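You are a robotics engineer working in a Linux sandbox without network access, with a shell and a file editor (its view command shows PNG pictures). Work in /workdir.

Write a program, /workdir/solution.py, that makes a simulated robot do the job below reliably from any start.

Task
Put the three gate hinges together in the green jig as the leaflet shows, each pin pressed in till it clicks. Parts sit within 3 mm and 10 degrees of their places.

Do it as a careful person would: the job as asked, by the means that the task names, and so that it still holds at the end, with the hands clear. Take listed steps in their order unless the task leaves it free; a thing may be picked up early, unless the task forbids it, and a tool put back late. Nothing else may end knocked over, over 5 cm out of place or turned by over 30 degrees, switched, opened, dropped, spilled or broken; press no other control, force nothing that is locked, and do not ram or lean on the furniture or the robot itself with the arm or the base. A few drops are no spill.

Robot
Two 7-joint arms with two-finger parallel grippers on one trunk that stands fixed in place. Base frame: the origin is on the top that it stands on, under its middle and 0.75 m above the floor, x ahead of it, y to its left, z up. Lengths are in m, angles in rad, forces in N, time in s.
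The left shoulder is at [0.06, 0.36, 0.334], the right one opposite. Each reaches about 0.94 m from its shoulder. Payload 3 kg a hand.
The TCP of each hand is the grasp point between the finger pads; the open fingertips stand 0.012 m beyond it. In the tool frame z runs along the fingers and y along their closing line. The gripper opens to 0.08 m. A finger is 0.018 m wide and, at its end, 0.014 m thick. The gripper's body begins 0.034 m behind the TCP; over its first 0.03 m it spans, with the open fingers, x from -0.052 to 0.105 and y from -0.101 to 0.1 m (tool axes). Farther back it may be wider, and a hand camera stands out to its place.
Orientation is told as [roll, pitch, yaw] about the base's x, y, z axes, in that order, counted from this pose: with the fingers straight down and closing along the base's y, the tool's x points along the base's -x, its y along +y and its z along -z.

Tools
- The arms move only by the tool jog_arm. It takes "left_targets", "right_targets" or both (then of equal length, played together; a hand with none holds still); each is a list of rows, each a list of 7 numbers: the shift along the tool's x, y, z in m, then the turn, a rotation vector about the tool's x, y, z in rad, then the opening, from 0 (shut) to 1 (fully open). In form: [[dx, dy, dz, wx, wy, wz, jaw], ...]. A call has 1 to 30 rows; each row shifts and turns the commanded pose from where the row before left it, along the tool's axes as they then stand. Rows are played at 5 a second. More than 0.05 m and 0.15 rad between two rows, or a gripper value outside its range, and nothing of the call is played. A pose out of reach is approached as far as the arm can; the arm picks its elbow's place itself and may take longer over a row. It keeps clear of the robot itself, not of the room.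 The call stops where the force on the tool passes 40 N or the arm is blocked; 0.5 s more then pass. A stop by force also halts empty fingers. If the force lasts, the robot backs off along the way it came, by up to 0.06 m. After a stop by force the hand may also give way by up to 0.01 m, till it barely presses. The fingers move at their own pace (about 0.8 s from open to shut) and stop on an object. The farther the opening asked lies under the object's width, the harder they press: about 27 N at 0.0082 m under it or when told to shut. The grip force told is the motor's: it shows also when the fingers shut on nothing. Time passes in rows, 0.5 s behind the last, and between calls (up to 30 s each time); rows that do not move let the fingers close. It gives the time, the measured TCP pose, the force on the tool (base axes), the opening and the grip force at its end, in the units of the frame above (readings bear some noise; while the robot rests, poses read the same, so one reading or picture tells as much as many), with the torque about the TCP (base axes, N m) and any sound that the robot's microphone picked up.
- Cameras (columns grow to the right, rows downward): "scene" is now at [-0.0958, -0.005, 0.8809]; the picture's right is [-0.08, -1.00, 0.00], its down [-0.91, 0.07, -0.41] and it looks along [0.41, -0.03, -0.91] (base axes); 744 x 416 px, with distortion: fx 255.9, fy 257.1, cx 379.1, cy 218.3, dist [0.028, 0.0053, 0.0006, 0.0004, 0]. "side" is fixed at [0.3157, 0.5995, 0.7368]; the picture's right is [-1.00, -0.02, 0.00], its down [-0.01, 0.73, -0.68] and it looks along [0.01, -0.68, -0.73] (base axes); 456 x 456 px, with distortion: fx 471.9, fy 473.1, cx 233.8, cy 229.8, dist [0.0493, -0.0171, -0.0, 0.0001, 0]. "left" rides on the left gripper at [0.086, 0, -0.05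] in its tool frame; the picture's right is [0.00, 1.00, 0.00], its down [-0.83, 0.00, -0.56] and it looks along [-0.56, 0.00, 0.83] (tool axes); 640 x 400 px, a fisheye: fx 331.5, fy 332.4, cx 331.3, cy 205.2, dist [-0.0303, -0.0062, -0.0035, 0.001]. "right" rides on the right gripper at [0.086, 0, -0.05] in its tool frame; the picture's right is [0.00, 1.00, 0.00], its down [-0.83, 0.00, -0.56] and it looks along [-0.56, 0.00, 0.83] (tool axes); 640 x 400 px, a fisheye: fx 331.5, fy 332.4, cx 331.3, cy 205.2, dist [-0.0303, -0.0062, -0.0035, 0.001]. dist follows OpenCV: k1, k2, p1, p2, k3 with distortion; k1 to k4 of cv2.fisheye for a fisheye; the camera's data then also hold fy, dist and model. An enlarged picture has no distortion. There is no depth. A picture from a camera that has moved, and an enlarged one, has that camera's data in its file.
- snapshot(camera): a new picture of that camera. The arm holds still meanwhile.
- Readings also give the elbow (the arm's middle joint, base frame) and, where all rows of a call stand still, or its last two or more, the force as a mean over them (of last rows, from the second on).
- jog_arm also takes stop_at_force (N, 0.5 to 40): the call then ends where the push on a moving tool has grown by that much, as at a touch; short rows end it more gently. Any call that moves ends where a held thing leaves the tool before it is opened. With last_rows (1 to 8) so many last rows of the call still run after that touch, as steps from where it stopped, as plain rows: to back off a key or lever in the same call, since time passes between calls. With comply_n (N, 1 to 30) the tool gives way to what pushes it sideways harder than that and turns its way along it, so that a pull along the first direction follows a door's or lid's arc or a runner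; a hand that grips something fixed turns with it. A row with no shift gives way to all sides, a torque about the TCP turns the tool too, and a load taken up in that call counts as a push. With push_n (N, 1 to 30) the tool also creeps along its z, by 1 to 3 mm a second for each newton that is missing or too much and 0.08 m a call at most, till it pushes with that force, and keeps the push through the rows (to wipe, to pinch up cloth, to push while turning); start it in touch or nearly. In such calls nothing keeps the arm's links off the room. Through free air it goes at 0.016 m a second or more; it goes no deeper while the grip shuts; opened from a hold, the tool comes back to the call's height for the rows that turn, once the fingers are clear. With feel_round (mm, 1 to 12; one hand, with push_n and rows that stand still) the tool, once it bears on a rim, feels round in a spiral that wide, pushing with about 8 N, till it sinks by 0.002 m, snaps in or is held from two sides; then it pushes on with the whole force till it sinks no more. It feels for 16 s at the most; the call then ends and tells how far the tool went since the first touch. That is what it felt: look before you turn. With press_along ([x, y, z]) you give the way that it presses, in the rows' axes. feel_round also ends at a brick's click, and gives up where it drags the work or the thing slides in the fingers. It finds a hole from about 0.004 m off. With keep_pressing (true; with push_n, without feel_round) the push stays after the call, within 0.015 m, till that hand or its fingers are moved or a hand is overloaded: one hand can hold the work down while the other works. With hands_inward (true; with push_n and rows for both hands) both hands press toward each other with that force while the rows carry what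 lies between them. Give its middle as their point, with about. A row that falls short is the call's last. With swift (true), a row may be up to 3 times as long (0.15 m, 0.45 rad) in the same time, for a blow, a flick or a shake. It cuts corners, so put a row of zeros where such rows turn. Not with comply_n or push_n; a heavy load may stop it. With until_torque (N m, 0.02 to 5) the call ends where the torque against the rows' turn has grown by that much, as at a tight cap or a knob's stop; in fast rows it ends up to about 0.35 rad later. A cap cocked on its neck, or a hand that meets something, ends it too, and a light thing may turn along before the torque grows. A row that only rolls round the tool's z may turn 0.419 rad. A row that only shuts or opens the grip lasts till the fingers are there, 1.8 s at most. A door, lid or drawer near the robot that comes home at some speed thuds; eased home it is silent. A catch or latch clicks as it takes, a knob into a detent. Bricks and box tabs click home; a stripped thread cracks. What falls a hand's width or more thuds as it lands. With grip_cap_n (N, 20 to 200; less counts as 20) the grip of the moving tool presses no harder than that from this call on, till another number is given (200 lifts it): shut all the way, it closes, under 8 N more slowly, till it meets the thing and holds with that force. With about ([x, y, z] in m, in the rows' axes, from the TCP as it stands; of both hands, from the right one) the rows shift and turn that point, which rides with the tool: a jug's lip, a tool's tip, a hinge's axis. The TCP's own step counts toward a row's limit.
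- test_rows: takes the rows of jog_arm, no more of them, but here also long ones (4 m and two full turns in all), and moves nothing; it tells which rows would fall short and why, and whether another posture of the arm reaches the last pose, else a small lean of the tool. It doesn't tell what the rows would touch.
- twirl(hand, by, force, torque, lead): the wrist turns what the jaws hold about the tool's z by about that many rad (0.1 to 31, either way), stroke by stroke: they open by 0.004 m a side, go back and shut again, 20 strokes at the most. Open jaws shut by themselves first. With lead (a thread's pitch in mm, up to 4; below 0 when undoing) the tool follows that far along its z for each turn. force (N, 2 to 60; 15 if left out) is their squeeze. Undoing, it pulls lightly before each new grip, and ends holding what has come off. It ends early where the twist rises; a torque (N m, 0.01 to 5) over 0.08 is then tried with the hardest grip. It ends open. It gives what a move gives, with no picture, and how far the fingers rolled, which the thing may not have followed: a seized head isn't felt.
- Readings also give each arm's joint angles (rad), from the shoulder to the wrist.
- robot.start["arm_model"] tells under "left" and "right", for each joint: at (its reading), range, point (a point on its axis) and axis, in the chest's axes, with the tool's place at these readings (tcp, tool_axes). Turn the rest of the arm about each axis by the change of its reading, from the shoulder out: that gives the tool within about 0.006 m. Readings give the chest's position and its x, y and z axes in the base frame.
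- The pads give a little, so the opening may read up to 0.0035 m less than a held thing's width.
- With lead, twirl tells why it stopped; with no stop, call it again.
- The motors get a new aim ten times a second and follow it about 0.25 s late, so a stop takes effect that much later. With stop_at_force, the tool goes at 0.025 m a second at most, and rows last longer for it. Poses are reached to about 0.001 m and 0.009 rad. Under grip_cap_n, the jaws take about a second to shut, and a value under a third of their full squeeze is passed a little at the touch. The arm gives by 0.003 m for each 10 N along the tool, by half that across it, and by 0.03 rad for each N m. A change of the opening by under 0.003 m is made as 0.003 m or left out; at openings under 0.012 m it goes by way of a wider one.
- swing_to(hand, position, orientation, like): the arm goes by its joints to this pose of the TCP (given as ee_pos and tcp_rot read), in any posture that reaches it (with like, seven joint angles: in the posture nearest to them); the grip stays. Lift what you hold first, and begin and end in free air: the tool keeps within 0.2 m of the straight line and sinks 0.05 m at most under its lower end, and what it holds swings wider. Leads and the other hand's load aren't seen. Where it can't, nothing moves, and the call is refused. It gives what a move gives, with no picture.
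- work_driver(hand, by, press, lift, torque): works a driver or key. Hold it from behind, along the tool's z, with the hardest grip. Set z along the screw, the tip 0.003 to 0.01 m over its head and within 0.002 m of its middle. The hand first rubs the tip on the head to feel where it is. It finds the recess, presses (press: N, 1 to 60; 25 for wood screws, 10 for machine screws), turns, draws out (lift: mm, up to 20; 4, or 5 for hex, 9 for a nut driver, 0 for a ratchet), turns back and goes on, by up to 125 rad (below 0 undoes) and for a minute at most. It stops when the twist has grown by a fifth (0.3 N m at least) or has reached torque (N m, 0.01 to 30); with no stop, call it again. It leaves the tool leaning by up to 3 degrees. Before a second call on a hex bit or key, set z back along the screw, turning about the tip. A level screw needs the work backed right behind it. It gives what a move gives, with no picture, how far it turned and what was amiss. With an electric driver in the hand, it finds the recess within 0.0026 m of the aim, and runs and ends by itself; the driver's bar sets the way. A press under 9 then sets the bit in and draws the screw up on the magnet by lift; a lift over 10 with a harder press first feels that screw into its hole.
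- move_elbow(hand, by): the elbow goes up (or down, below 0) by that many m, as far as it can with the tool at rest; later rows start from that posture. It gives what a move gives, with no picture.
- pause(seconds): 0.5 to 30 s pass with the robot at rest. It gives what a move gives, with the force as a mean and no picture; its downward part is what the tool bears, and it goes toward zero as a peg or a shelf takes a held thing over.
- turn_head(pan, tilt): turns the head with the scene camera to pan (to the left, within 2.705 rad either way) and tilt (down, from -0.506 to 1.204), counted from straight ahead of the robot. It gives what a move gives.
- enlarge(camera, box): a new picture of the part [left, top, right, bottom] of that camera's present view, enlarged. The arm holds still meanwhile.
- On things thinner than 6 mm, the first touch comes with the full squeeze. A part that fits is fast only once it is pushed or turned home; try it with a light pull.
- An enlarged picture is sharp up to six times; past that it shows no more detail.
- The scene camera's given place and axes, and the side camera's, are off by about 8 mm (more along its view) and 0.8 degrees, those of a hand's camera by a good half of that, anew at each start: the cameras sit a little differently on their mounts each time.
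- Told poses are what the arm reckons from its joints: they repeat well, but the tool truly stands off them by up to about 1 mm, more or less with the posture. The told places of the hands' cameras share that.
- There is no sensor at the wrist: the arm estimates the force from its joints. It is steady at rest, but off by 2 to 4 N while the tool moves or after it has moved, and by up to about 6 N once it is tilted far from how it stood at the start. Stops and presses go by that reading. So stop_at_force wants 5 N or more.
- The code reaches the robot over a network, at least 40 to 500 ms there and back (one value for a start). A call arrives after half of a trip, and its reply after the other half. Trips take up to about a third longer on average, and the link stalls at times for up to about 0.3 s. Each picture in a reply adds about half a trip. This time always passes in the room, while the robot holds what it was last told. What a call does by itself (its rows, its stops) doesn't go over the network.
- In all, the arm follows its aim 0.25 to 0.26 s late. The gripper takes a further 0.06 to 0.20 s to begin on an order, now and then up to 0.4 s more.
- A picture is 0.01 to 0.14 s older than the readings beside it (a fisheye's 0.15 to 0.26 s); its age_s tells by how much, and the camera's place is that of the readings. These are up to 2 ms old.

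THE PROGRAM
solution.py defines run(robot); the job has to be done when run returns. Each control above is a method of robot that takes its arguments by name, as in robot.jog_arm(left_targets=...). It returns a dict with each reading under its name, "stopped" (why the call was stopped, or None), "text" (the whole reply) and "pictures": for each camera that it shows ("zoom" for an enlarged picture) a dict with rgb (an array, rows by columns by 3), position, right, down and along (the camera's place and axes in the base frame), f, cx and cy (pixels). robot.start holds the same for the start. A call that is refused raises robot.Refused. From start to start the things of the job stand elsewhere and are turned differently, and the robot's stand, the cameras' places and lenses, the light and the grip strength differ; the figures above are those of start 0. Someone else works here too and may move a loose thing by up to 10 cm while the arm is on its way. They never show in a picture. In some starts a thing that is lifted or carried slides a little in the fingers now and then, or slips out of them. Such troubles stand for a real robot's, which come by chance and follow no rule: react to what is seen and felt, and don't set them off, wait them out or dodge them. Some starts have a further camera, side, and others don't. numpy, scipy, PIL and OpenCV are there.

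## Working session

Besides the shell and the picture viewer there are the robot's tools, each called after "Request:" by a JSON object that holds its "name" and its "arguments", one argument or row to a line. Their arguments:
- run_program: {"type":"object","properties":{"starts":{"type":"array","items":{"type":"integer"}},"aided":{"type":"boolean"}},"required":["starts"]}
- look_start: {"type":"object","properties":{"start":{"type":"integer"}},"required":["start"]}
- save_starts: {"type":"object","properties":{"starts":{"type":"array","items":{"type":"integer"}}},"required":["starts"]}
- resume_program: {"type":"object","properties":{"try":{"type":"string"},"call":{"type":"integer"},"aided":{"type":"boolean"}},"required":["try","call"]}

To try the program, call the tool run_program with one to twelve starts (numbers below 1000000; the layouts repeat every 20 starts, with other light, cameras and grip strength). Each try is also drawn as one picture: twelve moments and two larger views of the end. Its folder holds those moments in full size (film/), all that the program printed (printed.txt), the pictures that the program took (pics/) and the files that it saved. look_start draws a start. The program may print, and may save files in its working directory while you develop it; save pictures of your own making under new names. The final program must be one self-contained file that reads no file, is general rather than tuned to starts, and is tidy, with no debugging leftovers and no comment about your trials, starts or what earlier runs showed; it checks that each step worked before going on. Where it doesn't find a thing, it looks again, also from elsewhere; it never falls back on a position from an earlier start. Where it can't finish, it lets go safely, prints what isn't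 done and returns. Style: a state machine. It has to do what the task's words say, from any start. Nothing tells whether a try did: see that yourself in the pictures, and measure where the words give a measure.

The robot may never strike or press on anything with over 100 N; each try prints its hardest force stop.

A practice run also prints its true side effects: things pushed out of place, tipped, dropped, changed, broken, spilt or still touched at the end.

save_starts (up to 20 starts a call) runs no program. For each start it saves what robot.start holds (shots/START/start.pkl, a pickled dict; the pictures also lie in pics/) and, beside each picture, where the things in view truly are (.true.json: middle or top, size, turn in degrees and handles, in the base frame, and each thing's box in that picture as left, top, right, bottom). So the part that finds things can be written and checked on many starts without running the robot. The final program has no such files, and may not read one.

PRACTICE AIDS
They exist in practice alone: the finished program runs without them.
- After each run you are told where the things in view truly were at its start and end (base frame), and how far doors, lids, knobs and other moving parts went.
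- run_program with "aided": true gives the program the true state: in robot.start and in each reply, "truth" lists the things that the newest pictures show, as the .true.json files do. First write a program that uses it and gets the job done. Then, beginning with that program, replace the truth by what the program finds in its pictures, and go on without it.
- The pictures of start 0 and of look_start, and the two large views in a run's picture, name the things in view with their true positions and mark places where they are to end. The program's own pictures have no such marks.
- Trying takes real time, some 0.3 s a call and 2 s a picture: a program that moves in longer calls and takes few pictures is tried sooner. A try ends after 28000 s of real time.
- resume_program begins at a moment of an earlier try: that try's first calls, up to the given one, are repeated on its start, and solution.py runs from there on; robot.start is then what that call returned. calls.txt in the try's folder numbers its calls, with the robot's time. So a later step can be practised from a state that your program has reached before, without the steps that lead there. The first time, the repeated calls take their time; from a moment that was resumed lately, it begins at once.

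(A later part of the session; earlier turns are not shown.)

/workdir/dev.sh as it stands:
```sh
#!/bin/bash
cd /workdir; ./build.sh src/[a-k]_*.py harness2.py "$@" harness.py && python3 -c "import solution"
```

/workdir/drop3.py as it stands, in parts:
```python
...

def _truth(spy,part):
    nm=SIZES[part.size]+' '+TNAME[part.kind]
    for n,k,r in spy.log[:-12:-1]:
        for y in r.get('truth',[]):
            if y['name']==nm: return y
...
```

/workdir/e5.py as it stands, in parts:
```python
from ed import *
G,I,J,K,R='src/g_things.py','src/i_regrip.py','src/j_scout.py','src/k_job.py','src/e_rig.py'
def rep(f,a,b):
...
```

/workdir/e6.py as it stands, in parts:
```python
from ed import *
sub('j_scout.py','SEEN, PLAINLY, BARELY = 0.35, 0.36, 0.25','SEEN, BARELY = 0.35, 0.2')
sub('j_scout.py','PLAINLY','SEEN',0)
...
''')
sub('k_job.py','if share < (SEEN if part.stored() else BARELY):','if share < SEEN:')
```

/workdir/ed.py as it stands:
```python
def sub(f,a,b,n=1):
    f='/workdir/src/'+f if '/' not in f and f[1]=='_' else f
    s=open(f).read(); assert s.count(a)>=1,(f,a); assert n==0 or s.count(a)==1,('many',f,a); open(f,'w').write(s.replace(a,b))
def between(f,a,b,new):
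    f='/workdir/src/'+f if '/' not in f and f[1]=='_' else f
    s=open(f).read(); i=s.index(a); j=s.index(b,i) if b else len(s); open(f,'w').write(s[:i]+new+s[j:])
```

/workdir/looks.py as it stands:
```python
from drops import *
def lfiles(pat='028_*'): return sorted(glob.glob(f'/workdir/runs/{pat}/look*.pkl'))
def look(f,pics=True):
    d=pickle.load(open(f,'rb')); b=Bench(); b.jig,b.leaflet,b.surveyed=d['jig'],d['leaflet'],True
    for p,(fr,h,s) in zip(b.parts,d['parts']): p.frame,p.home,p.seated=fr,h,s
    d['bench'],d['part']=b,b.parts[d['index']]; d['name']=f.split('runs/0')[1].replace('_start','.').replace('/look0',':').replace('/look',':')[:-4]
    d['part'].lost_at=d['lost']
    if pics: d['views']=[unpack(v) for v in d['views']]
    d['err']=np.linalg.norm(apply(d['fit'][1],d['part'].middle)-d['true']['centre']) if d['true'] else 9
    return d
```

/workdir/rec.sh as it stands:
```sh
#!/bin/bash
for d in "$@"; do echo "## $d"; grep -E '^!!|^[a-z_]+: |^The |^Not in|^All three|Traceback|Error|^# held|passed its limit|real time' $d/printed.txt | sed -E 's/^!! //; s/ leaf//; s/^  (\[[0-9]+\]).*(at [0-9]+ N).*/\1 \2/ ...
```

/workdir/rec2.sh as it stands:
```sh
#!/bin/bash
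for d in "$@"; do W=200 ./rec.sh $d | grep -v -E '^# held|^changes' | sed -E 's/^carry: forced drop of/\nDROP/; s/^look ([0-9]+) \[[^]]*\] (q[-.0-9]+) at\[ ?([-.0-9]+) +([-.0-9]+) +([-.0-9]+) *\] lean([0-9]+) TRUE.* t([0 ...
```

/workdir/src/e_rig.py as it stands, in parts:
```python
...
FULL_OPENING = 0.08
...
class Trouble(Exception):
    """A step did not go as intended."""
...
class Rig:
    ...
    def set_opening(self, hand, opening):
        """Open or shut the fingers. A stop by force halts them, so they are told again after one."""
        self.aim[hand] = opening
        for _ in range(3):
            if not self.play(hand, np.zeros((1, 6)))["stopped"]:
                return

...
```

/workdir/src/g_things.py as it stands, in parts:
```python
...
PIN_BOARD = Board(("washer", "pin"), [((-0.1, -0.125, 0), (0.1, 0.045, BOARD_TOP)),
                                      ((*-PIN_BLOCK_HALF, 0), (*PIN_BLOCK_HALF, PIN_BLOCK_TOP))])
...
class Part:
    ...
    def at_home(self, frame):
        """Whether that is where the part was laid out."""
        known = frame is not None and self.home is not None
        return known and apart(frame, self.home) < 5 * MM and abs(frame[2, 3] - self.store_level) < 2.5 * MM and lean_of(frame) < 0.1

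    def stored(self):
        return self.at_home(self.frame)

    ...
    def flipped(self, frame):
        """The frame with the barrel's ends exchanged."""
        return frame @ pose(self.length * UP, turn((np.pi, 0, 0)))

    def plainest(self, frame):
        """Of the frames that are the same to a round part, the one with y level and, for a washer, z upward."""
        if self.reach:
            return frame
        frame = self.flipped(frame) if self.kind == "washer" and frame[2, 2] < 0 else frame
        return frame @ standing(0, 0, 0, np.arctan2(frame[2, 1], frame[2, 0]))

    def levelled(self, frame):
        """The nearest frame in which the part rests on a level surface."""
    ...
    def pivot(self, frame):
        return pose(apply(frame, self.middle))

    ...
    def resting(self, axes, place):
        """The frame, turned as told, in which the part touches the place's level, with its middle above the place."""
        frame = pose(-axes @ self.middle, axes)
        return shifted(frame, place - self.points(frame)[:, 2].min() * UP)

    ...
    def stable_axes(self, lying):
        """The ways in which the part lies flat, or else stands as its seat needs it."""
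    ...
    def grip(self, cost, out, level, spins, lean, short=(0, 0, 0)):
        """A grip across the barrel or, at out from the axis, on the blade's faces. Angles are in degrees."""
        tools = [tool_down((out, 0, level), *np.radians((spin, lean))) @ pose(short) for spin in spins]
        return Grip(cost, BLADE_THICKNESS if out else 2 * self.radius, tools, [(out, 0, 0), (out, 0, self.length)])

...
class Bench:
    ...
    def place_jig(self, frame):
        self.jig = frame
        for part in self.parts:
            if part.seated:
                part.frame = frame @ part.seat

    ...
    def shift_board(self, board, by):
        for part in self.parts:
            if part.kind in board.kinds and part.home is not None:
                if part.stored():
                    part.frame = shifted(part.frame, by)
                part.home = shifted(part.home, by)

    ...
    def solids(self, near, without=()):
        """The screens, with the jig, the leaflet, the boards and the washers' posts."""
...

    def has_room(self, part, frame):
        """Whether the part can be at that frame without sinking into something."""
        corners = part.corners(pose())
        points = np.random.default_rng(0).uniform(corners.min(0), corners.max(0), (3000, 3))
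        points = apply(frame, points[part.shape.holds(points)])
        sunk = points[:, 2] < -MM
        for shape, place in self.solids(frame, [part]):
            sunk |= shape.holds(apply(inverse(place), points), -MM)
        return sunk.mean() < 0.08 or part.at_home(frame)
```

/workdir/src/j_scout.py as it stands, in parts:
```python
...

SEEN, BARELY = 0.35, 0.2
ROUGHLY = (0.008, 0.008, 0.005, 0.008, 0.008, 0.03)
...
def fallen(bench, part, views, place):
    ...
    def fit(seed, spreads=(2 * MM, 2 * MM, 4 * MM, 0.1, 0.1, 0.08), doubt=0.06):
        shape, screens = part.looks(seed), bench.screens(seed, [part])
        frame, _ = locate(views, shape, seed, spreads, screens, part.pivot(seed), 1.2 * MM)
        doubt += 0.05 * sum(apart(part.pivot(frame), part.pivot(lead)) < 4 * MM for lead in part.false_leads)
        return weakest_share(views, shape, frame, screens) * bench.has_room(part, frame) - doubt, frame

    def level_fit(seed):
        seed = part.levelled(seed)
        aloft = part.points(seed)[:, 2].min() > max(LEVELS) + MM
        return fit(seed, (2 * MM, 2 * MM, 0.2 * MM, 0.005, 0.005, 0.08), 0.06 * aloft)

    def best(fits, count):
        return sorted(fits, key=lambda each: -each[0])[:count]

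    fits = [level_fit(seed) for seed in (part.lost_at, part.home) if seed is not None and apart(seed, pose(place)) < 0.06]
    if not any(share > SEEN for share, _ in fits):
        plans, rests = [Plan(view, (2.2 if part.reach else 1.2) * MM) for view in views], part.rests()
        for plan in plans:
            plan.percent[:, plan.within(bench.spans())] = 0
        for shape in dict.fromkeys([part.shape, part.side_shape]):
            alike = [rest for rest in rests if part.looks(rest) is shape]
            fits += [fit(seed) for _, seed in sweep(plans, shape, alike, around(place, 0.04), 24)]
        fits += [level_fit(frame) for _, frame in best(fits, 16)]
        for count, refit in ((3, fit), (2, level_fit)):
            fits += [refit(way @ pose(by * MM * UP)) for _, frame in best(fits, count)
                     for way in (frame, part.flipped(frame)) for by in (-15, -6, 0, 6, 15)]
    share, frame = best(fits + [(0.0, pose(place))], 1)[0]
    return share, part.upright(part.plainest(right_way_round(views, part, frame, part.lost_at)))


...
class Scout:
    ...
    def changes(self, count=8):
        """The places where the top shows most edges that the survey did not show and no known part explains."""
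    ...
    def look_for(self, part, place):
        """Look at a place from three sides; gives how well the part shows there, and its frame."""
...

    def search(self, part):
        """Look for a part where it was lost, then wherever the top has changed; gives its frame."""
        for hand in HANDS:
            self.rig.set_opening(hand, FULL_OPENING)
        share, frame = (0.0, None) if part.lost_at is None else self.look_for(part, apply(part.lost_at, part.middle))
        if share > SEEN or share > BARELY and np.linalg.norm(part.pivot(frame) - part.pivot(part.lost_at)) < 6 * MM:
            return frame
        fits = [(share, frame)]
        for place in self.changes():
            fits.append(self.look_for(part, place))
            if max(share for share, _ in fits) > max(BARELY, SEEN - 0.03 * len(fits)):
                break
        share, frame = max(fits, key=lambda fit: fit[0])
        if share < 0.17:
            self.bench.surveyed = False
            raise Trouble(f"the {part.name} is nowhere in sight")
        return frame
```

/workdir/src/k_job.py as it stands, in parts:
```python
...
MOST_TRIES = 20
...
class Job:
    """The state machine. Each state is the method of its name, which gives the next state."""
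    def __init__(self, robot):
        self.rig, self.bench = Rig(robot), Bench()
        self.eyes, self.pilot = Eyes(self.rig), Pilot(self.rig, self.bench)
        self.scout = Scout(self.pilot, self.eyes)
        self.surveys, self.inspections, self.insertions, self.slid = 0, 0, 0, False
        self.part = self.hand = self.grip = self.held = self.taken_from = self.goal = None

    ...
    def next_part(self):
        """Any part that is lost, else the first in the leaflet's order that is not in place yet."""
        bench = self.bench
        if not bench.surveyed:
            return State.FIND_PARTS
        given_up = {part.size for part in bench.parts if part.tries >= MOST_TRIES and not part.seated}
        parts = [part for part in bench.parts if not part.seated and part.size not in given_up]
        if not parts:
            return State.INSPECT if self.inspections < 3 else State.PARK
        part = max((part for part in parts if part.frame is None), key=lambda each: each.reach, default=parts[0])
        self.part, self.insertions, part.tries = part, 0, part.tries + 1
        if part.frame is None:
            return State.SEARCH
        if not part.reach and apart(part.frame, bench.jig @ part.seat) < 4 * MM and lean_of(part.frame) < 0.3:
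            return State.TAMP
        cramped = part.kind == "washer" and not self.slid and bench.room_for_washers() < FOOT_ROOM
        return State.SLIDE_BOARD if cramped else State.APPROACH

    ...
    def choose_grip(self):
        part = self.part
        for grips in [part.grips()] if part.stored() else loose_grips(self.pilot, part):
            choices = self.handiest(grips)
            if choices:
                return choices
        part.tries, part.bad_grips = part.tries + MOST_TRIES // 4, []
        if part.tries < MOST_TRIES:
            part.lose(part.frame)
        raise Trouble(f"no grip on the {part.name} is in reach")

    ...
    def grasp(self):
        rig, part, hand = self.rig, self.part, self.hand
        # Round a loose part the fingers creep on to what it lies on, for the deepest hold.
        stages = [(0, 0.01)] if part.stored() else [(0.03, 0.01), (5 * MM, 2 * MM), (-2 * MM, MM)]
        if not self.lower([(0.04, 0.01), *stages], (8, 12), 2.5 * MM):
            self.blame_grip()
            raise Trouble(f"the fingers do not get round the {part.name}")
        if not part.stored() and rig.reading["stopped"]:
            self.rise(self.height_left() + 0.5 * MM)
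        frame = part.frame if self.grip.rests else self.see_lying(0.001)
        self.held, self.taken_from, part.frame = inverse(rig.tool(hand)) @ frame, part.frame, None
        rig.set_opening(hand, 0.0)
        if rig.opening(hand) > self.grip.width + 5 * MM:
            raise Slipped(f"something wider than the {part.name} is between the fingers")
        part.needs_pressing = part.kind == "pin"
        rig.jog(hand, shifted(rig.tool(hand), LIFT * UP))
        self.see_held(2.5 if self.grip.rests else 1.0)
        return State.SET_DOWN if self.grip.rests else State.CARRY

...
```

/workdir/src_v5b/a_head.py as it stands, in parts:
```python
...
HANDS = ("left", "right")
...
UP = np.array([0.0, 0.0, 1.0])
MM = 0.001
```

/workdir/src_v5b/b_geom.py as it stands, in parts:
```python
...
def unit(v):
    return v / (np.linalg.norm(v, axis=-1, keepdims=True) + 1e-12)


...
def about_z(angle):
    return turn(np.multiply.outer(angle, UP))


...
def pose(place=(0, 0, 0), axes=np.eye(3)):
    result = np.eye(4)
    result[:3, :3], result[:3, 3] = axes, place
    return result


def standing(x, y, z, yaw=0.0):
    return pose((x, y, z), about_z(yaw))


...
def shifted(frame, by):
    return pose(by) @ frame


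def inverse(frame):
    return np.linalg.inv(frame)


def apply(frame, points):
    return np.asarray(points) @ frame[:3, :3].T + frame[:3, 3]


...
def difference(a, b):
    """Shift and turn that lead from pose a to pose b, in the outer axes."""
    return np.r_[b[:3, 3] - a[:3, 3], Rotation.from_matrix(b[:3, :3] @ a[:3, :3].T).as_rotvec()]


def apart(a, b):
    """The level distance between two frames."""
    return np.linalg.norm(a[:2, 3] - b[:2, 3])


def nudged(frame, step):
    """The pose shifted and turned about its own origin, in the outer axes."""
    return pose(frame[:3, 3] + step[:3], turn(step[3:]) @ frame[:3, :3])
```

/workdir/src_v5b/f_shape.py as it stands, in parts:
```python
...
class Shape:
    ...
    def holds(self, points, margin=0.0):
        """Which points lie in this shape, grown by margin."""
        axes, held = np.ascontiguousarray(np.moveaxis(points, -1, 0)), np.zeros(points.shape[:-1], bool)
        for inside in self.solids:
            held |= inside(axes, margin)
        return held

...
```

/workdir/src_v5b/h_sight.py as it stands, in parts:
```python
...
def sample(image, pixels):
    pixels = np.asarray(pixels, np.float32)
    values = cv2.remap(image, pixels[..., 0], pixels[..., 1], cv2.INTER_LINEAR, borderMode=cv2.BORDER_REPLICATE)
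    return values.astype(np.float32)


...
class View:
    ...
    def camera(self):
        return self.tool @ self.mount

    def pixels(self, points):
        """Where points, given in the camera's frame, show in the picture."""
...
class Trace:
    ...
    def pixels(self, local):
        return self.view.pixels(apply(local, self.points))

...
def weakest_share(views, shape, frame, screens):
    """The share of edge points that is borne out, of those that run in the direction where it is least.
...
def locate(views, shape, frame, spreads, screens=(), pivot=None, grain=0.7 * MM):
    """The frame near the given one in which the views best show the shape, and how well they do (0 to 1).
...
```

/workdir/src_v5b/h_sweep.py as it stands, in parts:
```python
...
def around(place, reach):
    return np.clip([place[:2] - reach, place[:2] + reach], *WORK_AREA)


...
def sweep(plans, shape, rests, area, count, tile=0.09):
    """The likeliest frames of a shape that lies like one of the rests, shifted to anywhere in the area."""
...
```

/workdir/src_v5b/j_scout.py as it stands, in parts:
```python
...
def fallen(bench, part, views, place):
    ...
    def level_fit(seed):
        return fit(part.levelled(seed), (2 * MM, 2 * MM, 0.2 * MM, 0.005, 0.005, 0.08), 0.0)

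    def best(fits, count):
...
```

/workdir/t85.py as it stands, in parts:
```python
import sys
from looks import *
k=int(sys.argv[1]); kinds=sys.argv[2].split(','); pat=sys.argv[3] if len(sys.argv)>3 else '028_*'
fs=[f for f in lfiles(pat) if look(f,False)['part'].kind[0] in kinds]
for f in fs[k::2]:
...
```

View /workdir/pics/z.png

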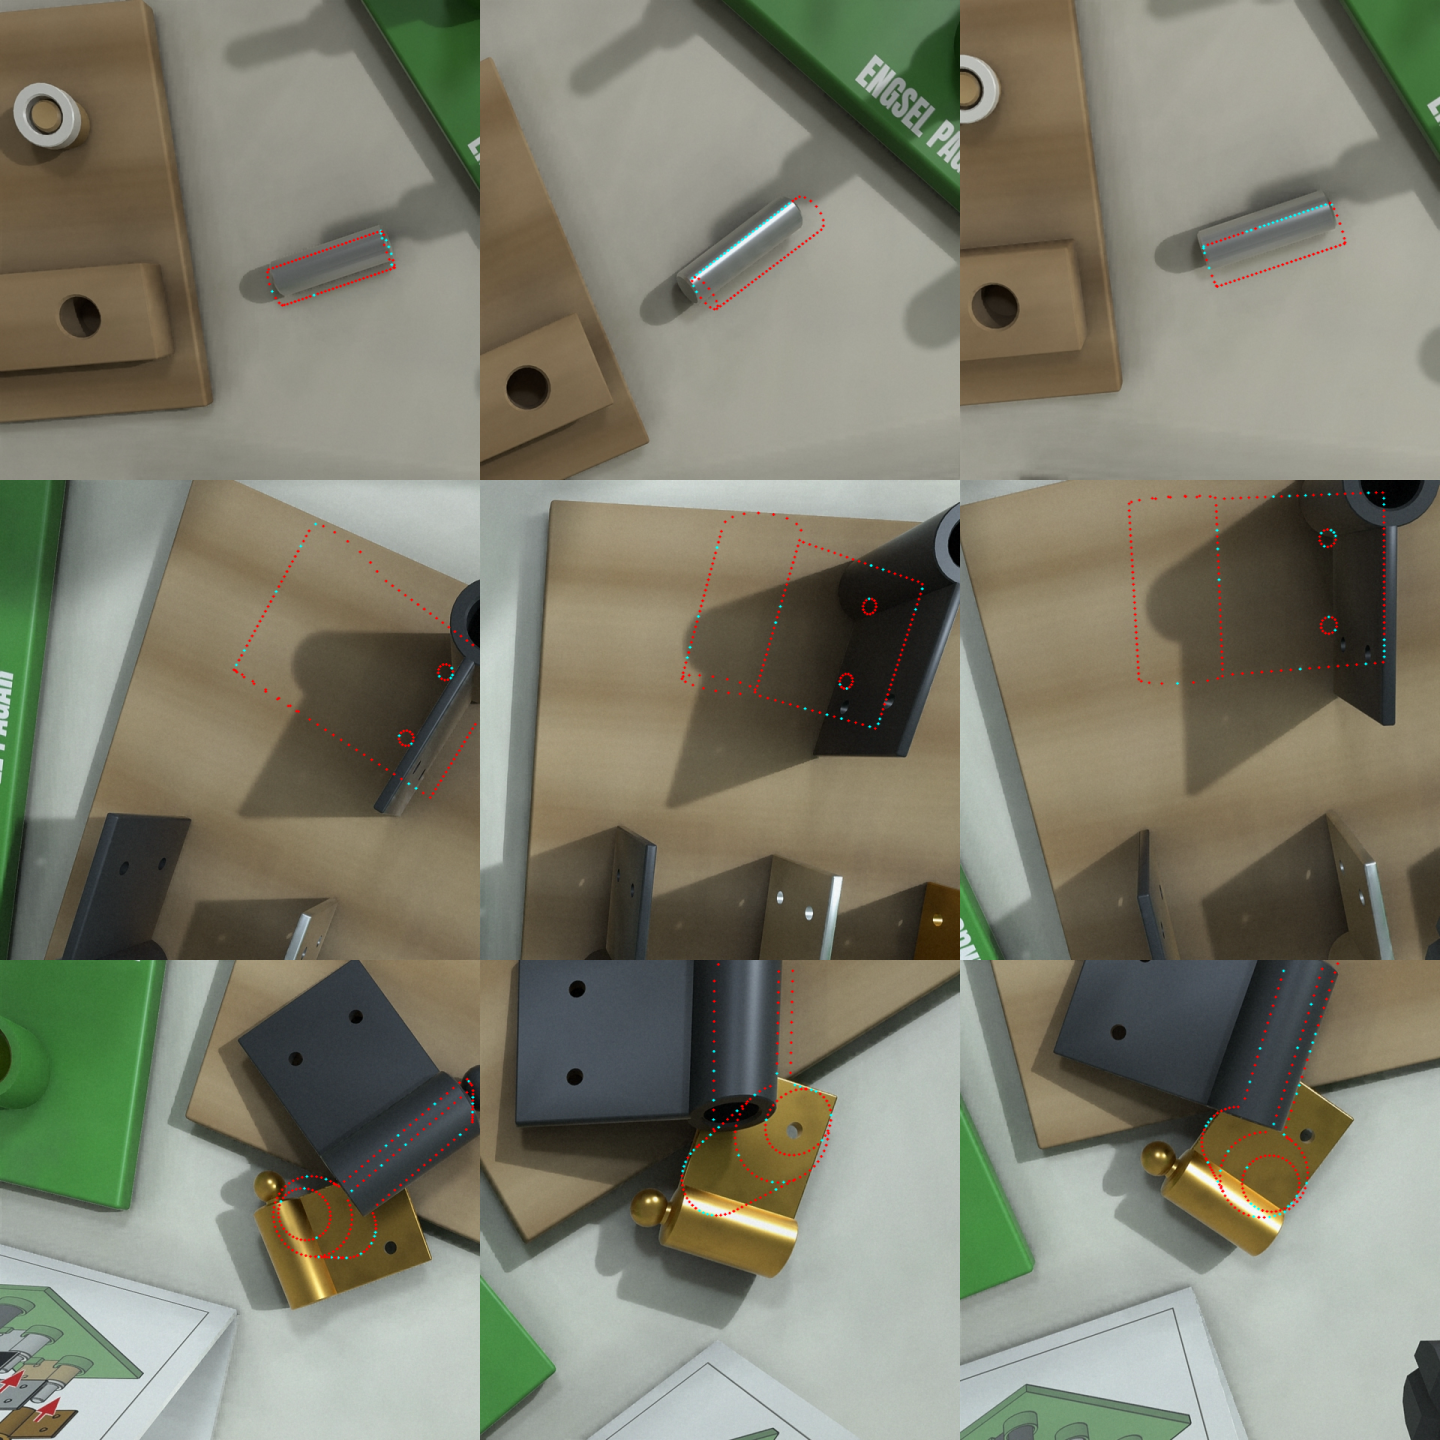

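```bash
cd /workdir; sed -n 76,125p src/h_sweep.py; cat > t89.py <<'E'
from looks import *
def true_pin(d):
    p,t=d['part'],d['true']; best=None
    for yaw in np.radians(range(0,180,4)):
        f=p.resting(about_z(yaw)@p.stable_axes(True)[0],np.array([*t['centre'][:2],0])); s=band(d['views'],p,f)
        if best is None or s>best[0]: best=s,f
    return best[1]
def band(views,p,f):
    out=[]
    for v in views:
        eye=apply(inverse(f),v.camera[:3,3]); t=unit(eye*(1,1,0)); a=np.arcsin(np.linspace(-.75,.75,9))
        P=p.radius*(about_z(a)@t)[:,None]+np.outer(np.r_[-6,-4,np.linspace(3,49,12),56,58]*MM,UP)
        S=np.sqrt(sample(cv2.GaussianBlur(v.image,(0,0),1.5),v.pixels(apply(inverse(v.camera)@f,P)))+10)
        I=S[:,2:-2]; m=np.median(I,1)[:,None]; rough=np.abs(I-m).mean()
        ends=min(np.abs(S[:,:2]-m).mean(),np.abs(S[:,-2:]-m).mean())
        out.append(ends/(rough+.1))
    return np.mean(out)
if __name__=='__main__':
  for a in '12:716 12:916 12:1049 4:583 4:662'.split():
    r,n=a.split(':'); d=look('runs/029_start%s/look%04d.pkl'%(r,int(n))); p=d['part']; f=true_pin(d); V=d['views']
    g,s=locate(V,p.side_shape,f,(2*MM,2*MM,.2*MM,.005,.005,.08),(),p.pivot(f),1.2*MM)
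    print(a,'true %.2f band %.1f | fit %.2f %.2f band %.1f'%(weakest_share(V,p.side_shape,f,()),band(V,p,f),s,weakest_share(V,p.side_shape,g,()),band(V,p,g)),np.round(difference(p.pivot(f),p.pivot(g))[:3]*1e3,1),'| found band %.1f'%band(V,p,d['fit'][1]))
E
OMP_NUM_THREADS=1 python3 t89.py
```

```text
        rows, columns = (np.clip(cells[:, i, None] + rate * shift + 0.5, 0, self.shown.shape[i] - 1).astype(int)
                         for i, shift in enumerate((dx, dy)))
        total = np.zeros((len(dx), len(dy)), np.int16)
        for index, down, across in zip(layer, rows, columns):
            total += self.percent[index].take(down, 0).take(across, 1)
        sights = [self.shown.take(down, 0).take(across, 1).view(np.uint8) for down, across in zip(rows[::9], columns[::9])]
        return total / np.float32(100 * len(seen)), sum(sights) / np.float32(len(sights))


def sweep(plans, shape, rests, area, count, tile=0.09):
    """The likeliest frames of a shape that lies like one of the rests, shifted to anywhere in the area."""
    grain, found = plans[0].grain, []
    xs, ys = (np.array_split(np.arange(low, high + 1e-6, grain), 1 + int((high - low) / tile)) for low, high in area.T)
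    for x, y in product(xs, ys):
        middle = np.array([x.mean(), y.mean(), 0])
        near = [plan for plan in plans if plan.covers(np.array([(x[0], y[0]), (x[-1], y[-1])]) + ((-0.02,), (0.02,)))]
        for rest in rests if near else []:
            merit, sight = np.sum([plan.tally(shape, shifted(rest, middle), x - middle[0], y - middle[1]) for plan in near], 0)
            merit /= sight + 0.7
            peaks = np.argwhere(merit == cv2.dilate(merit, np.ones((7, 7))))
            for i, j in peaks[np.argsort(-merit[tuple(peaks.T)])[:3]]:
                found.append((merit[i, j], rest, (x[i], y[j], 0)))
    result = []
    for merit, rest, shift in sorted(found, key=lambda each: -each[0])[:60 * count]:
        frame = shifted(rest, shift)
        if len(result) < count and all(np.abs(difference(frame, other) / ((0.008,) * 3 + (0.5,) * 3)).max() > 1 for _, other in result):
            result.append((merit, frame))
    return result


def blade_yaws(plans, size, frame, count=2):
    """The likeliest directions of a blade whose barrel stands at the frame."""
    yaws, edges = np.radians(np.arange(0, 360, 1.5)), np.concatenate(with_blade(Shape(), size).edges)
    points, ways = (edges[:, i:i + 3] @ transposed(about_z(yaws)) for i in (0, 3))
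    points = points + frame[:3, 3]
    merit = sum(plan.percent[(plan.layers(points, ways), *plan.cells(points))].mean(1) for plan in plans)
    merit = merit / (0.7 + sum(plan.shows(points).mean(1) for plan in plans))
    peaks = np.flatnonzero(merit == maximum_filter1d(merit, 7, mode="wrap"))
    return yaws[peaks[np.argsort(-merit[peaks])[:count]]]


def confirm(plans, shape, frame, spreads, screens=()):
    """How well the views, each by itself, show a shape near a frame (0 to 1), and where they put it."""
    steps, weights, count = [np.zeros(6)], [1.0], 40
    for plan in plans:
        trace = Trace(plan.view, shape, frame, screens) if plan.covers(around(frame[:3, 3], 0.05)) else None
        if trace and len(trace.points) >= 20:
            into = inverse(plan.view.camera)
            step, share = settle([trace], lambda values: [into @ nudged(frame, values)], np.zeros(6), np.maximum(spreads, 1e-6))
            steps.append(step)
12:716 true 0.21 band 2.9 | fit 0.51 0.33 band 4.2 [0.  0.5 0. ] | found band 2.9
12:916 true 0.18 band 3.0 | fit 0.48 0.32 band 4.5 [-0.   0.5 -0. ] | found band 1.6
12:1049 true 0.17 band 3.0 | fit 0.56 0.37 band 4.4 [-0.2  0.5 -0. ] | found band 1.2
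4:583 true 0.25 band 2.3 | fit 0.58 0.46 band 3.9 [-0.3 -0.1  0. ] | found band 5.2
4:662 true 0.11 band 4.9 | fit 0.44 0.17 band 6.5 [ 0.4 -0.5 -0. ] | found band 5.7
```

```bash
cd /workdir; cat > e8.py <<'E'
from ed import *
between('g_things.py','    def has_room(',None,'''    def overlap(self, part, frame):
        """The share of the part that would be inside other things, were it at that frame."""
        corners = part.corners(pose())
        points = np.random.default_rng(0).uniform(corners.min(0), corners.max(0), (3000, 3))
        points = np.r_[apply(frame, points[part.shape.holds(points)]), part.points(frame)[::2]]
        sunk = points[:, 2] < -MM
        for shape, place in self.solids(frame, [part]):
            sunk |= shape.holds(apply(inverse(place), points), -MM)
        return sunk.mean()

    def bears(self, part, frame):
        return self.overlap(part, shifted(frame, -7 * MM * UP)) > 0

    def can_rest(self, part, frame):
        return part.at_home(frame) or self.overlap(part, frame) < 0.08 and self.bears(part, frame)
''')
sub('g_things.py','''        return self.overlap(part, shifted(frame, -7 * MM * UP)) > 0
''','''        """Whether there is something under the part at that frame, or it may be stuck on the way to its seat."""
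        return apart(frame, self.jig @ part.seat) < 4 * MM or self.overlap(part, shifted(frame, -7 * MM * UP)) > 0
''')
sub('j_scout.py','bench.has_room(part, frame)','bench.can_rest(part, frame)')
between('j_scout.py','''        seed = part.levelled(seed)
''','''
    def best(''','''        return fit(part.levelled(seed), (2 * MM, 2 * MM, 0.2 * MM, 0.005, 0.005, 0.08), 0.0)
''')
sub('j_scout.py','''            fits += [fit(seed) for _, seed in sweep(plans, shape, alike, around(place, 0.04), 24)]
''','''            seeds = sweep(plans, shape, alike, around(place, 0.04), 24, possible=lambda seed: bench.bears(part, seed))
            fits += [fit(seed) for _, seed in seeds]
''')
sub('j_scout.py','''        for count, refit in ((3, fit), (2, level_fit)):
            fits += [refit(way @ pose(by * MM * UP)) for _, frame in best(fits, count)
                     for way in (frame, part.flipped(frame)) for by in (-15, -6, 0, 6, 15)]
''','''        moves = [pose(by * MM * UP) for by in (-15, -6, 0, 6, 15)]
        moves += [part.flipped(move) for move in moves] if part.reach else [pose((0, by * MM, 0)) for by in (-9, -4, 4, 9)]
        for count, refit in ((3, fit), (2, level_fit)):
            fits += [refit(part.plainest(frame) @ move) for _, frame in best(fits, count) for move in moves]
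''')
sub('h_sweep.py','count, tile=0.09):','count, tile=0.09, possible=lambda frame: True):')
between('h_sweep.py','''        frame = shifted(rest, shift)
        if len(result)''','''    return result''','''        frame = shifted(rest, shift)
        new = all(np.abs(difference(frame, other) / ((0.008,) * 3 + (0.5,) * 3)).max() > 1 for _, other in result)
        if new and possible(frame):
            result.append((merit, frame))
        if len(result) == count:
            break
''')
between('j_scout.py','    def search(self, part)',None,'''    def search(self, part):
        """Look for a part where it was lost, at its home, then wherever the top has changed; gives its frame."""
        def places():
            yield from (apply(frame, part.middle) for frame in (part.lost_at, part.home) if frame is not None)
            yield from self.changes()

        def unmoved(frame):
            return part.lost_at is not None and np.linalg.norm(part.pivot(frame) - part.pivot(part.lost_at)) < 6 * MM

        for hand in HANDS:
            self.rig.set_opening(hand, FULL_OPENING)
        share, frame = 0.0, None
        for count, place in enumerate(places()):
            share, frame = max((share, frame), self.look_for(part, place), key=lambda fit: fit[0])
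            if share > min(SEEN, 0.39 - 0.03 * count) > BARELY or share > BARELY and unmoved(frame):
                break
        if share < BARELY:
            self.bench.surveyed = False
            raise Trouble(f"the {part.name} is nowhere in sight")
        return frame
''')
sub('j_scout.py','SEEN, BARELY = 0.35, 0.2','SEEN, BARELY = 0.35, 0.16')
sub('k_job.py','''        # Round a loose part the fingers creep on to what it lies on, for the deepest hold.
        stages = [(0, 0.01)] if part.stored() else [(0.03, 0.01), (5 * MM, 2 * MM), (-2 * MM, MM)]
''','''        # Round a part that lies low the fingers creep on to what it lies on, for the deepest hold.
        creep = 2 * MM if self.grip.rests or part.kind == "washer" else 0.0
        stages = [(0, 0.01)] if part.stored() else [(0.03, 0.01), (5 * MM, 2 * MM), (-creep, MM)]
''')
sub('k_job.py','''        parts = [part for part in bench.parts if not part.seated and part.size not in given_up]
''','''        parts = [part for part in bench.parts if not part.seated and part.size not in given_up]
        parts.sort(key=lambda each: self.put_off[each.size])
''')
sub('k_job.py','''        part.tries, part.bad_grips = part.tries + MOST_TRIES // 4, []
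''','''        # The parts of the other hinges may be in the way: those go first.
        self.put_off[part.size] += 1
        part.tries, part.bad_grips = part.tries + MOST_TRIES // 5, []
''')
sub('k_job.py','self.surveys, self.inspections, self.insertions, self.slid = 0, 0, 0, False','self.surveys, self.inspections, self.insertions, self.put_off, self.slid = 0, 0, 0, [0, 0, 0], False')
E
PYTHONPATH=. python3 e8.py; ./dev.sh drop3.py; sed -i 's/    if not near and .*/    if not near and (d["fit"][0]<.155 or "28.2" in d["name"]) or d["part"].reach and (d["fit"][0]>.36 or not near): continue/' t85.py; export OMP_NUM_THREADS=1; (python3 t85.py 0 p,l,u,w '029_*' > o1.txt 2>&1 & python3 t85.py 1 p,l,u,w '029_*' > o2.txt 2>&1; wait); sort o1.txt o2.txt | sed 's/^29.//; s/  */ /g' | paste - - 
```

```text
12:1049 NEAR q0.16->0.38 e8.6->0.6 t90/90	12:1221 q0.18->0.17 e101.4->95.1 t0/90
12:1249 NEAR q0.13->0.34 e11.8->0.7 t90/90	12:1346 q0.23->0.18 e88.0->104.8 t0/90
12:1374 NEAR q0.14->0.36 e8.5->0.7 t89/90	12:1453 NEAR q0.28->0.30 e25.5->1.3 t0/14
12:1536 NEAR q0.30->0.31 e0.3->0.3 t89/90	12:166 NEAR q0.33->0.32 e0.7->0.7 t90/90
12:370 q0.16->0.22 e106.6->92.2 t4/0	12:424 q0.19->0.20 e266.4->268.3 t0/0
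12:502 q0.16->0.17 e266.0->266.5 t0/0	12:557 q0.19->0.14 e273.8->264.2 t0/0
12:581 q0.20->0.11 e249.4->253.4 t0/0	12:608 NEAR q0.57->0.56 e0.9->0.8 t0/0
12:716 NEAR q0.14->0.33 e11.9->0.5 t90/90	12:802 q0.17->0.13 e262.1->261.8 t0/90
12:888 q0.18->0.18 e97.6->96.5 t0/90	12:916 NEAR q0.16->0.32 e20.3->0.5 t90/90
4:257 NEAR q0.36->0.36 e1.0->1.0 t0/0	4:318 q0.16->0.17 e250.2->236.3 t0/0
4:330 q0.21->0.19 e228.4->234.6 t0/0	4:404 q0.16->0.16 e244.1->248.2 t0/0
4:416 q0.18->0.23 e228.3->230.9 t0/0	4:478 NEAR q0.60->0.59 e0.3->0.3 t0/0
4:583 NEAR q0.23->0.47 e4.9->0.4 t90/90	4:662 NEAR q0.16->0.18 e2.4->2.2 t89/90
4:693 NEAR q0.22->0.26 e1.9->1.7 t88/90	4:760 NEAR q0.27->0.26 e0.5->0.5 t89/90
4:792 NEAR q0.14->0.18 e33.5->1.6 t89/90	4:804 q0.17->0.16 e487.9->482.0 t0/90
4:844 NEAR q0.37->0.37 e1.2->1.2 t0/0	4:949 NEAR q0.45->0.45 e0.9->0.9 t0/0
9:418 q0.17->0.18 e115.9->138.4 t0/0	9:446 NEAR q0.52->0.50 e1.2->1.2 t0/0
```

```bash
cd /workdir; cat > e9.py <<'E'
from ed import *
sub('j_scout.py','share > min(SEEN, 0.39 - 0.03 * count) > BARELY or','share > min(SEEN, 0.39 - 0.025 * count) or')
E
PYTHONPATH=. python3 e9.py; python3 - <<'E'
s=open('drop3.py').read()
s=s[:s.index('CHANCE=')]+s[s.index('def _truth'):]
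open('spy3.py','w').write(s)
open('fault1.py','w').write('''
_done=set()
def _once(tag):
    if tag in _done: return False
    _done.add(tag); print('!! FAULT',tag,_JOB.rig.robot.n); return True
_ap,_ca,_ph=Job.approach,Job.carry,Job.press_home
def _approach(self):
    p,b=self.part,self.bench
    if p.name=='medium lower leaf' and _once('leaf moved'): p.frame=p.home=shifted(p.frame,(-.02,-.035,0))@standing(0,0,0,.3)
    if p.name=='small pin' and _once('pin flipped'): p.frame=p.lost_at=p.flipped(p.frame)
    if p.name=='medium pin' and _once('board moved'): b.shift_board(PIN_BOARD,np.array([.04,-.04,0]))
    return _ap(self)
def _carry2(self):
    p,b=self.part,self.bench
    if p.name=='large lower leaf' and _once('jig moved'): b.place_jig(nudged(b.jig,np.array([.02,.05,0,0,0,.2])))
    if p.name in('small washer','medium upper leaf') and _once('set down '+p.name): raise Trouble('forced')
    if p.name=='large upper leaf' and _once('jig pitch'): b.place_jig(b.jig@standing(0,.085,0))
    return _ca(self)
def _press(self,f):
    if self.part.name=='large pin' and _once('no press'): return
    return _ph(self,f)
Job.approach,Job.carry,Job.press_home=_approach,_carry2,_press
''')
E
./dev.sh spy3.py fault1.py; cat ends.py | head -30
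```

```text
"""judge pasted-free: summary per run from printed.txt"""
import sys,re,glob
for d in sys.argv[1:]:
    t=open(d+'/printed.txt').read(); out=[]
    part=''
    for l in t.split('\n'):
        if l.startswith('====='): part=' '.join(l.split('[')[0].split()[1:]).replace(' leaf','')
        m=re.match(r'# see_held \[([^\]]*)\] q ([\d.]+)',l)
        if m:
            v=[float(x) for x in m.group(1).replace('|',' ').split()]
            if max(map(abs,v[:3]))>2.2 or max(map(abs,v[3:]))>3 or float(m.group(2))<.4: out.append(f'{part} held[{m.group(1)}] q{m.group(2)}')
        elif re.match(r'[a-z_]+: |The |Not in|All three|Traceback|\w+Error',l): out.append(l[:110])
        elif re.match(r'-- (tamp|search|set_down|let_go|slide)',l) or l.startswith('!!'): out.append(l[3:])
        elif l.startswith('# miss') and 'False' in l: out.append(part+l[1:])
        elif 'passed its limit' in l: out.append(part+' '+re.search(r'at \d+ N',l).group(0))
    n=t.count('-- find_parts')
    print(d[5:],f'find x{n}' if n>1 else '','; '.join(out)[:int(__import__('os').environ.get('W',900))])
```

Request:
{"name": "run_program", "arguments": {
  "starts": [3,8],
  "aided": true
}}

```text
start 3: the program ran to its end; ended at 2249 s after 1398 calls; force stops 9, the hardest at 51 N; side effects: none; picture: runs/030_start3/film.png
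truly, at the start (base frame, m): hinge jig middle [0.268, -0.075, 0.014], turned -5.0 degrees; small lower leaf middle [0.231, 0.106, 0.032], turned -95.0 degrees; small nylon washer middle [0.21, -0.411, 0.023], turned -85.0 degrees; small upper leaf middle [0.375, 0.235, 0.039], turned -95.0 degrees; medium lower leaf middle [0.246, 0.246, 0.036], turned -95.0 degrees; medium nylon washer middle [0.2, -0.291, 0.023], turned -85.0 degrees; medium upper leaf middle [0.366, 0.165, 0.043], turned -95.0 degrees; large lower leaf middle [0.244, 0.176, 0.039], turned -95.0 degrees; large nylon washer middle [0.205, -0.351, 0.023], turned -85.0 degrees; large upper leaf middle [0.356, 0.096, 0.048], turned -95.0 degrees; small hinge pin middle [0.285, -0.345, 0.037], turned 5.0 degrees; medium hinge pin middle [0.29, -0.405, 0.037], turned 5.0 degrees; large hinge pin middle [0.28, -0.285, 0.037], turned 5.0 degrees; hinge leaflet middle [0.541, -0.084, 0.133], turned -92.0 degrees; hinge pin board middle [0.245, -0.348, 0.014], turned -85.0 degrees; hinge leaf board middle [0.3, 0.171, 0.006], turned -95.0 degrees
truly, at the end (base frame, m): hinge jig middle [0.268, -0.075, 0.014], turned -5.0 degrees; small lower leaf middle [0.184, -0.062, 0.033], turned -6.0 degrees; small nylon washer middle [0.182, -0.083, 0.057], turned -163.0 degrees; small upper leaf middle [0.18, -0.105, 0.086], turned -5.0 degrees; medium lower leaf middle [0.269, -0.066, 0.037], turned -4.0 degrees; medium nylon washer middle [0.268, -0.09, 0.064], turned -112.0 degrees; medium upper leaf middle [0.251, -0.11, 0.097], turned -40.0 degrees; large lower leaf middle [0.354, -0.069, 0.04], turned -5.0 degrees; large nylon washer middle [0.352, -0.097, 0.071], turned -100.0 degrees; large upper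 leaf middle [0.349, -0.125, 0.109], turned -5.0 degrees; small hinge pin middle [0.182, -0.083, 0.058], turned -159.0 degrees; medium hinge pin middle [0.267, -0.09, 0.065], turned 12.0 degrees; large hinge pin middle [0.352, -0.097, 0.072], turned 30.0 degrees

start 8: the program ran to its end; ended at 1828 s after 1181 calls; force stops 1, the hardest at 40 N; side effects: none; picture: runs/030_start8/film.png
truly, at the start (base frame, m): hinge jig middle [0.374, -0.187, 0.014], turned -86.0 degrees; small lower leaf middle [0.234, 0.063, 0.032], turned -98.0 degrees; small nylon washer middle [0.287, -0.521, 0.023], turned -84.0 degrees; small upper leaf middle [0.384, 0.184, 0.039], turned -98.0 degrees; medium lower leaf middle [0.256, 0.201, 0.036], turned -98.0 degrees; medium nylon washer middle [0.275, -0.402, 0.023], turned -84.0 degrees; medium upper leaf middle [0.372, 0.115, 0.043], turned -98.0 degrees; large lower leaf middle [0.25, 0.131, 0.039], turned -98.0 degrees; large nylon washer middle [0.281, -0.462, 0.023], turned -84.0 degrees; large upper leaf middle [0.359, 0.046, 0.048], turned -98.0 degrees; small hinge pin middle [0.36, -0.454, 0.037], turned 6.0 degrees; medium hinge pin middle [0.366, -0.513, 0.037], turned 6.0 degrees; large hinge pin middle [0.354, -0.394, 0.037], turned 6.0 degrees; hinge leaflet middle [0.58, -0.14, 0.133], turned -91.0 degrees; hinge leaf board middle [0.307, 0.124, 0.006], turned -98.0 degrees; hinge pin board middle [0.321, -0.458, 0.014], turned -84.0 degrees
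truly, at the end (base frame, m): hinge jig middle [0.374, -0.187, 0.014], turned -86.0 degrees; small lower leaf middle [0.375, -0.102, 0.033], turned -85.0 degrees; small nylon washer middle [0.354, -0.104, 0.057], turned -5.0 degrees; small upper leaf middle [0.332, -0.105, 0.086], turned -86.0 degrees; medium lower leaf middle [0.384, -0.186, 0.037], turned -86.0 degrees; medium nylon washer middle [0.36, -0.188, 0.064], turned -79.0 degrees; medium upper leaf middle [0.334, -0.19, 0.097], turned -86.0 degrees; large lower leaf middle [0.393, -0.271, 0.04], turned -86.0 degrees; large nylon washer middle [0.365, -0.273, 0.071], turned -140.0 degrees; large upper leaf middle [0.337, -0.275, 0.11], turned -86.0 degrees; small hinge pin middle [0.354, -0.103, 0.058], turned 123.0 degrees; medium hinge pin middle [0.359, -0.188, 0.065], turned 70.0 degrees; large hinge pin middle [0.365, -0.273, 0.072], turned 10.0 degrees
```

```bash
cd /workdir; ./rec2.sh runs/030_start{3,8} | sed 's/FAULT/\nFAULT/g' | cut -c1-1300
```

```text
## runs/030_start3; 
FAULT moved 119; approach: the medium lower is not where it was; Gr w24 a0 p0; 
FAULT jig moved 198; 
FAULT pin flipped 223; Gr w12 a130 p50>90; L270 q.27 (.483 .342 .006) 90/90; L282 q.21 (.285 -.352 .048) 162/90; L312 q.34 (.483 .342 .006) 90/90; Gl w12 a45 p45>0; L352 q.35 (.481 .34 .025) 0/180; Gl w12 a0 p0; The small pin went in without a click.; Gl w12 a130 p50>90; L428 q.29 (.475 .338 .006) 90/90; L440 q.20 (.285 -.352 .047) 162/90; L470 q.28 (.476 .338 .006) 90/90; L482 q.09 (.116 -.045 .025) 0/90; L494 q.10 (.377 -.151 .036) 0/90; Gl w12 a45 p45>0; L533 q.42 (.481 .339 .025) 0/0; Gl w12 a0 p0; 
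FAULT board moved 556; approach: the medium pin is not where it was; 
FAULT no press 647; 
FAULT set down small washer 677; carry: forced; L698 q.43 (.233 -.41 .022) 0/0; 
FAULT set down medium upper 801; carry: forced; L827 q.57 (.366 .165 .043) 0/0; 
FAULT jig pitch 860; [880] at 49 N; [892] at 51 N; [904] at 49 N; carry: the large upper does not go in; [917] at 44 N; L936 q.45 (.355 .096 .047) 0/0; carry: the jig is not in sight; L998 q.47 (.354 .096 .048) 0/0; [1028] at 44 N; [1040] at 51 N; carry: the jig is not in sight; L1083 q.47 (.354 .096 .048) 0/0; carry: the jig is not in sight; L1133 q.48 (.354 .095 .048) 0/0; carry: the jig is not in sight; L1183 q.49 (.353 .095 .048) 0/0; [1191] at 40 N; carry: the jig is not in sight; L1234 q.48 (.353 .096 .048) 0/0; [1252] at 44 N; carry: the jig is not in sight; L1295 q.45 (.353 .096 .048) 0/0; carry: the jig is not in sight; L1344 q.46 (.352 .096 .047) 0/0; [1362] at 48 N; All three hinges are together.; real time 3083 s; 
## runs/030_start8; 
FAULT moved 116; approach: the medium lower is not where it was; Gr w24 a0 p0; 
FAULT jig moved 195; carry: the jig is not in sight; L235 q.50 (.252 .132 .039) 0/0; 
FAULT pin flipped 275; Gr w12 a130 p50>90; L319 q.16 (.345 .337 .006) 90/90; L327 q.27 (.361 -.447 .051) 20/90; L355 q.17 (.34 .34 .025) 0/90; L367 q.15 (.227 .094 .036) 0/90; L379 q.19 (.262 .236 .006) 90/90; L391 q.15 (.238 .204 .036) 0/90; Gr w12 a0 p20; approach: the small pin is not where it was; L414 q.23 (.356 -.455 .048) 14/90; L422 q.21 (.361 -.448 .05) 20/90; L452 q.17 (.335 .341 .006) 90/90; L464 q.09 (.123 -.007 .006) 90/90; L477 q.15 (.22 .055 .036) 0/90; L489 q.15 (.243 .228 .036) 0/90; L501 q.17 (.271 .045 .017) 90/90; L513 q.17 (.23 .106 .036) 0/90; Gl w12 a20 p34; approach: the small pin is not where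 it was; L533 q.21 (.36 -.455 .052) 29/90; L541 q.22 (.361 -.447 .051) 20/90; L569 q.45 (.341 .341 .006) 90/90; Gl w12 a45 p45>0; L606 q.44 (.481 .28 .025) 0/180; Gl w12 a0 p0; The small pin went in without a click.; Gl w12 a130 p50>90; L679 q.32 (.439 .34 .006) 90/90; L687 q.15 (.36 -.455 .052) 0/90; L718 q.20 (.434 .344 .006) 90/90; L730 q.15 (.227 .124 .036) 0/90; Gr w12 a45 p45>0; grasp: the fingers do not get round the small pin; Gr w12 a40 p50>0; grasp: the fingers do not get round the small pin; Gl w12 a90 p0>90; L791 q.22 (.521 .339 .006) 90/90; Gr w12 a65 p25>0; Gr w12 a65 p25>0; L837 q.37 (.259 .341 .025) 0/0; Gr w12 a20 p20; 
FAULT board moved 859; approach: the medium pin is not where it was; 
FAULT no press 945; [956] at 40 N; 
FAULT set down small washer 970; carry: forced; set_down: no posture reaches the place; L984 q.45 (.288 -.523 .022) 0/0; 
FAULT set down medium upper 1088; carry: forced; L1113 q.57 (.375 .114 .043) 0/0; 
FAULT jig pitch 1146; All three hinges are together.; real time 2358 s; 
```

```bash
cd /workdir; grep -l 'is not where it was' runs/0{1,20,21,22,23,24,25,26}*/printed.txt; sed -n '/^def green_plates/,$p' src/h_sweep.py; awk '/FAULT jig moved/{f=1} f&&c++<22' runs/030_start8/printed.txt | cut -c1-110; grep -n -B4 'carry: the jig is not' runs/030_start3/printed.txt | head -12 | cut -c1-110
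```

```text
runs/023_start66/printed.txt
def green_plates(plans):
    """The likeliest frames of the jig's plate, each way round, by its colour alone."""
    grain, middle = 2.5 * MM, np.r_[WORK_AREA.mean(0), PLATE_TOP]
    places, found = grid(np.array([(-0.65, -0.65), (0.65, 0.65)]), grain), []
    green, sight = np.zeros((2, *places.shape[:2]), np.float32)
    for plan in plans:
        colour, shown = sample(plan.image, plan.cast(places + middle)[..., ::-1]) + 10, plan.shows(places + middle)
        green += shown * np.clip(1 - colour[..., ::2].max(2) / colour[..., 1], 0, 0.25)
        sight += shown
    green, size = green / np.maximum(sight, 1), (2 * JIG_HALF[::-1] / grain).astype(int) | 1
    for yaw in np.radians(np.arange(0, 180, 2)):
        turned = sample(green, (places @ about_z(yaw).T - places[0, 0])[..., 1::-1] / grain)
        merit = 2 * cv2.boxFilter(turned, -1, size, normalize=False) - cv2.boxFilter(turned, -1, size + 8, normalize=False)
        best = np.unravel_index(merit.argmax(), merit.shape)
        found.append((merit[best], *(middle + about_z(yaw) @ places[best])[:2], yaw))
    _, x, y, yaw = max(found)
    return [standing(x, y, 0, yaw + half_turn) for half_turn in (0, np.pi)]
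!! FAULT jig moved 195
-- carry
  [196] 211s swing_to r  p[0.2691, -0.0232, 0.2813] r[-0.39, 0.152, 2.996] F[1.2, 0.6, -5.3] w0.0263 dq 0.04 
  [197] 214s swing_to r  p[0.403, -0.2228, 0.0989] r[0.004, 0.007, 2.882] F[1.0, 0.3, -4.4] w0.0263 dq 0.06 
  [199] 215s pause r {'seconds': 0.5} p[0.4028, -0.2226, 0.099] r[0.004, 0.007, 2.883] F[1.0, 0.3, -4.6] w0.02
# see_held [-0.1 0.1 0.0 | -0.0 -0.0 -0.0] q 0.58 5
# see_socket [-0.6 0.1 0.0 | -0.0 -0.0 -0.0] q 0.09
  [202] 220s swing_to r  p[0.4346, -0.1529, 0.2972] r[-0.001, 0.424, 0.803] F[-0.1, -0.1, -3.5] w0.0263 dq 0.0
  [204] 221s pause r {'seconds': 0.5} p[0.4346, -0.1529, 0.2973] r[-0.005, 0.43, 0.801] F[-0.2, -0.1, -3.7] w0
  [206] 223s swing_to r  p[0.447, -0.1345, 0.2973] r[-0.002, 0.426, -0.497] F[-0.3, 1.0, -3.6] w0.0263 dq 0.08
  [208] 224s pause r {'seconds': 0.5} p[0.4472, -0.1344, 0.2974] r[-0.003, 0.431, -0.499] F[0.3, 0.7, -3.4] w0
# find_jig [0.0 0.0 0.0 | 0.0 0.0 0.0] q 0.00
# find_jig [0.0 0.0 0.0 | 0.0 0.0 0.0] q 0.00
# find_jig [0.0 0.0 0.0 | 0.0 0.0 0.0] q 0.00
# find_jig [0.0 0.0 0.0 | 0.0 0.0 0.0] q 0.00
carry: the jig is not in sight
-- set_down
  [210] 227s jog_arm r  p[0.4475, -0.1342, 0.3272] r[-0.003, 0.429, -0.499] F[0.9, 0.1, -2.7] w0.0263 
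  [211] 230s swing_to r  p[0.3354, 0.2345, 0.3556] r[-0.159, -0.505, 1.744] F[1.8, -0.1, -2.3] w0.0263 dq 0.12
  [212] 232s swing_to r  p[0.2228, 0.1352, 0.1088] r[0.005, 0.005, 2.48] F[-0.4, -1.0, -3.8] w0.0263 dq 0.06 
  [214] 233s pause r {'seconds': 0.5} p[0.2226, 0.1351, 0.109] r[0.005, 0.005, 2.477] F[-0.1, -1.0, -4.1] w0.0
# see_held [0.0 0.0 -0.0 | -0.0 -0.1 -0.1] q 0.61 5
1086-# find_jig [1.9 -1.3 1.9 | 0.0 0.0 0.9] q 0.34
1087-# find_jig [-0.5 -0.4 -0.8 | -0.0 -0.0 0.5] q 0.27
1088-# find_jig [10.9 -2.6 1.1 | 0.0 -0.0 0.5] q 0.28
1089-# find_jig [1.6 2.3 1.5 | 0.0 -0.0 1.2] q 0.28
1090:carry: the jig is not in sight
--
1182-# find_jig [-0.5 2.0 -2.9 | -0.0 -0.0 0.0] q 0.28
1183-# find_jig [0.8 -0.7 0.6 | 0.0 -0.0 0.5] q 0.30
1184-# find_jig [0.1 -0.8 -0.2 | 0.0 -0.0 0.2] q 0.26
1185-# find_jig [1.2 0.6 1.3 | -0.0 -0.1 1.2] q 0.30
1186:carry: the jig is not in sight
--
```

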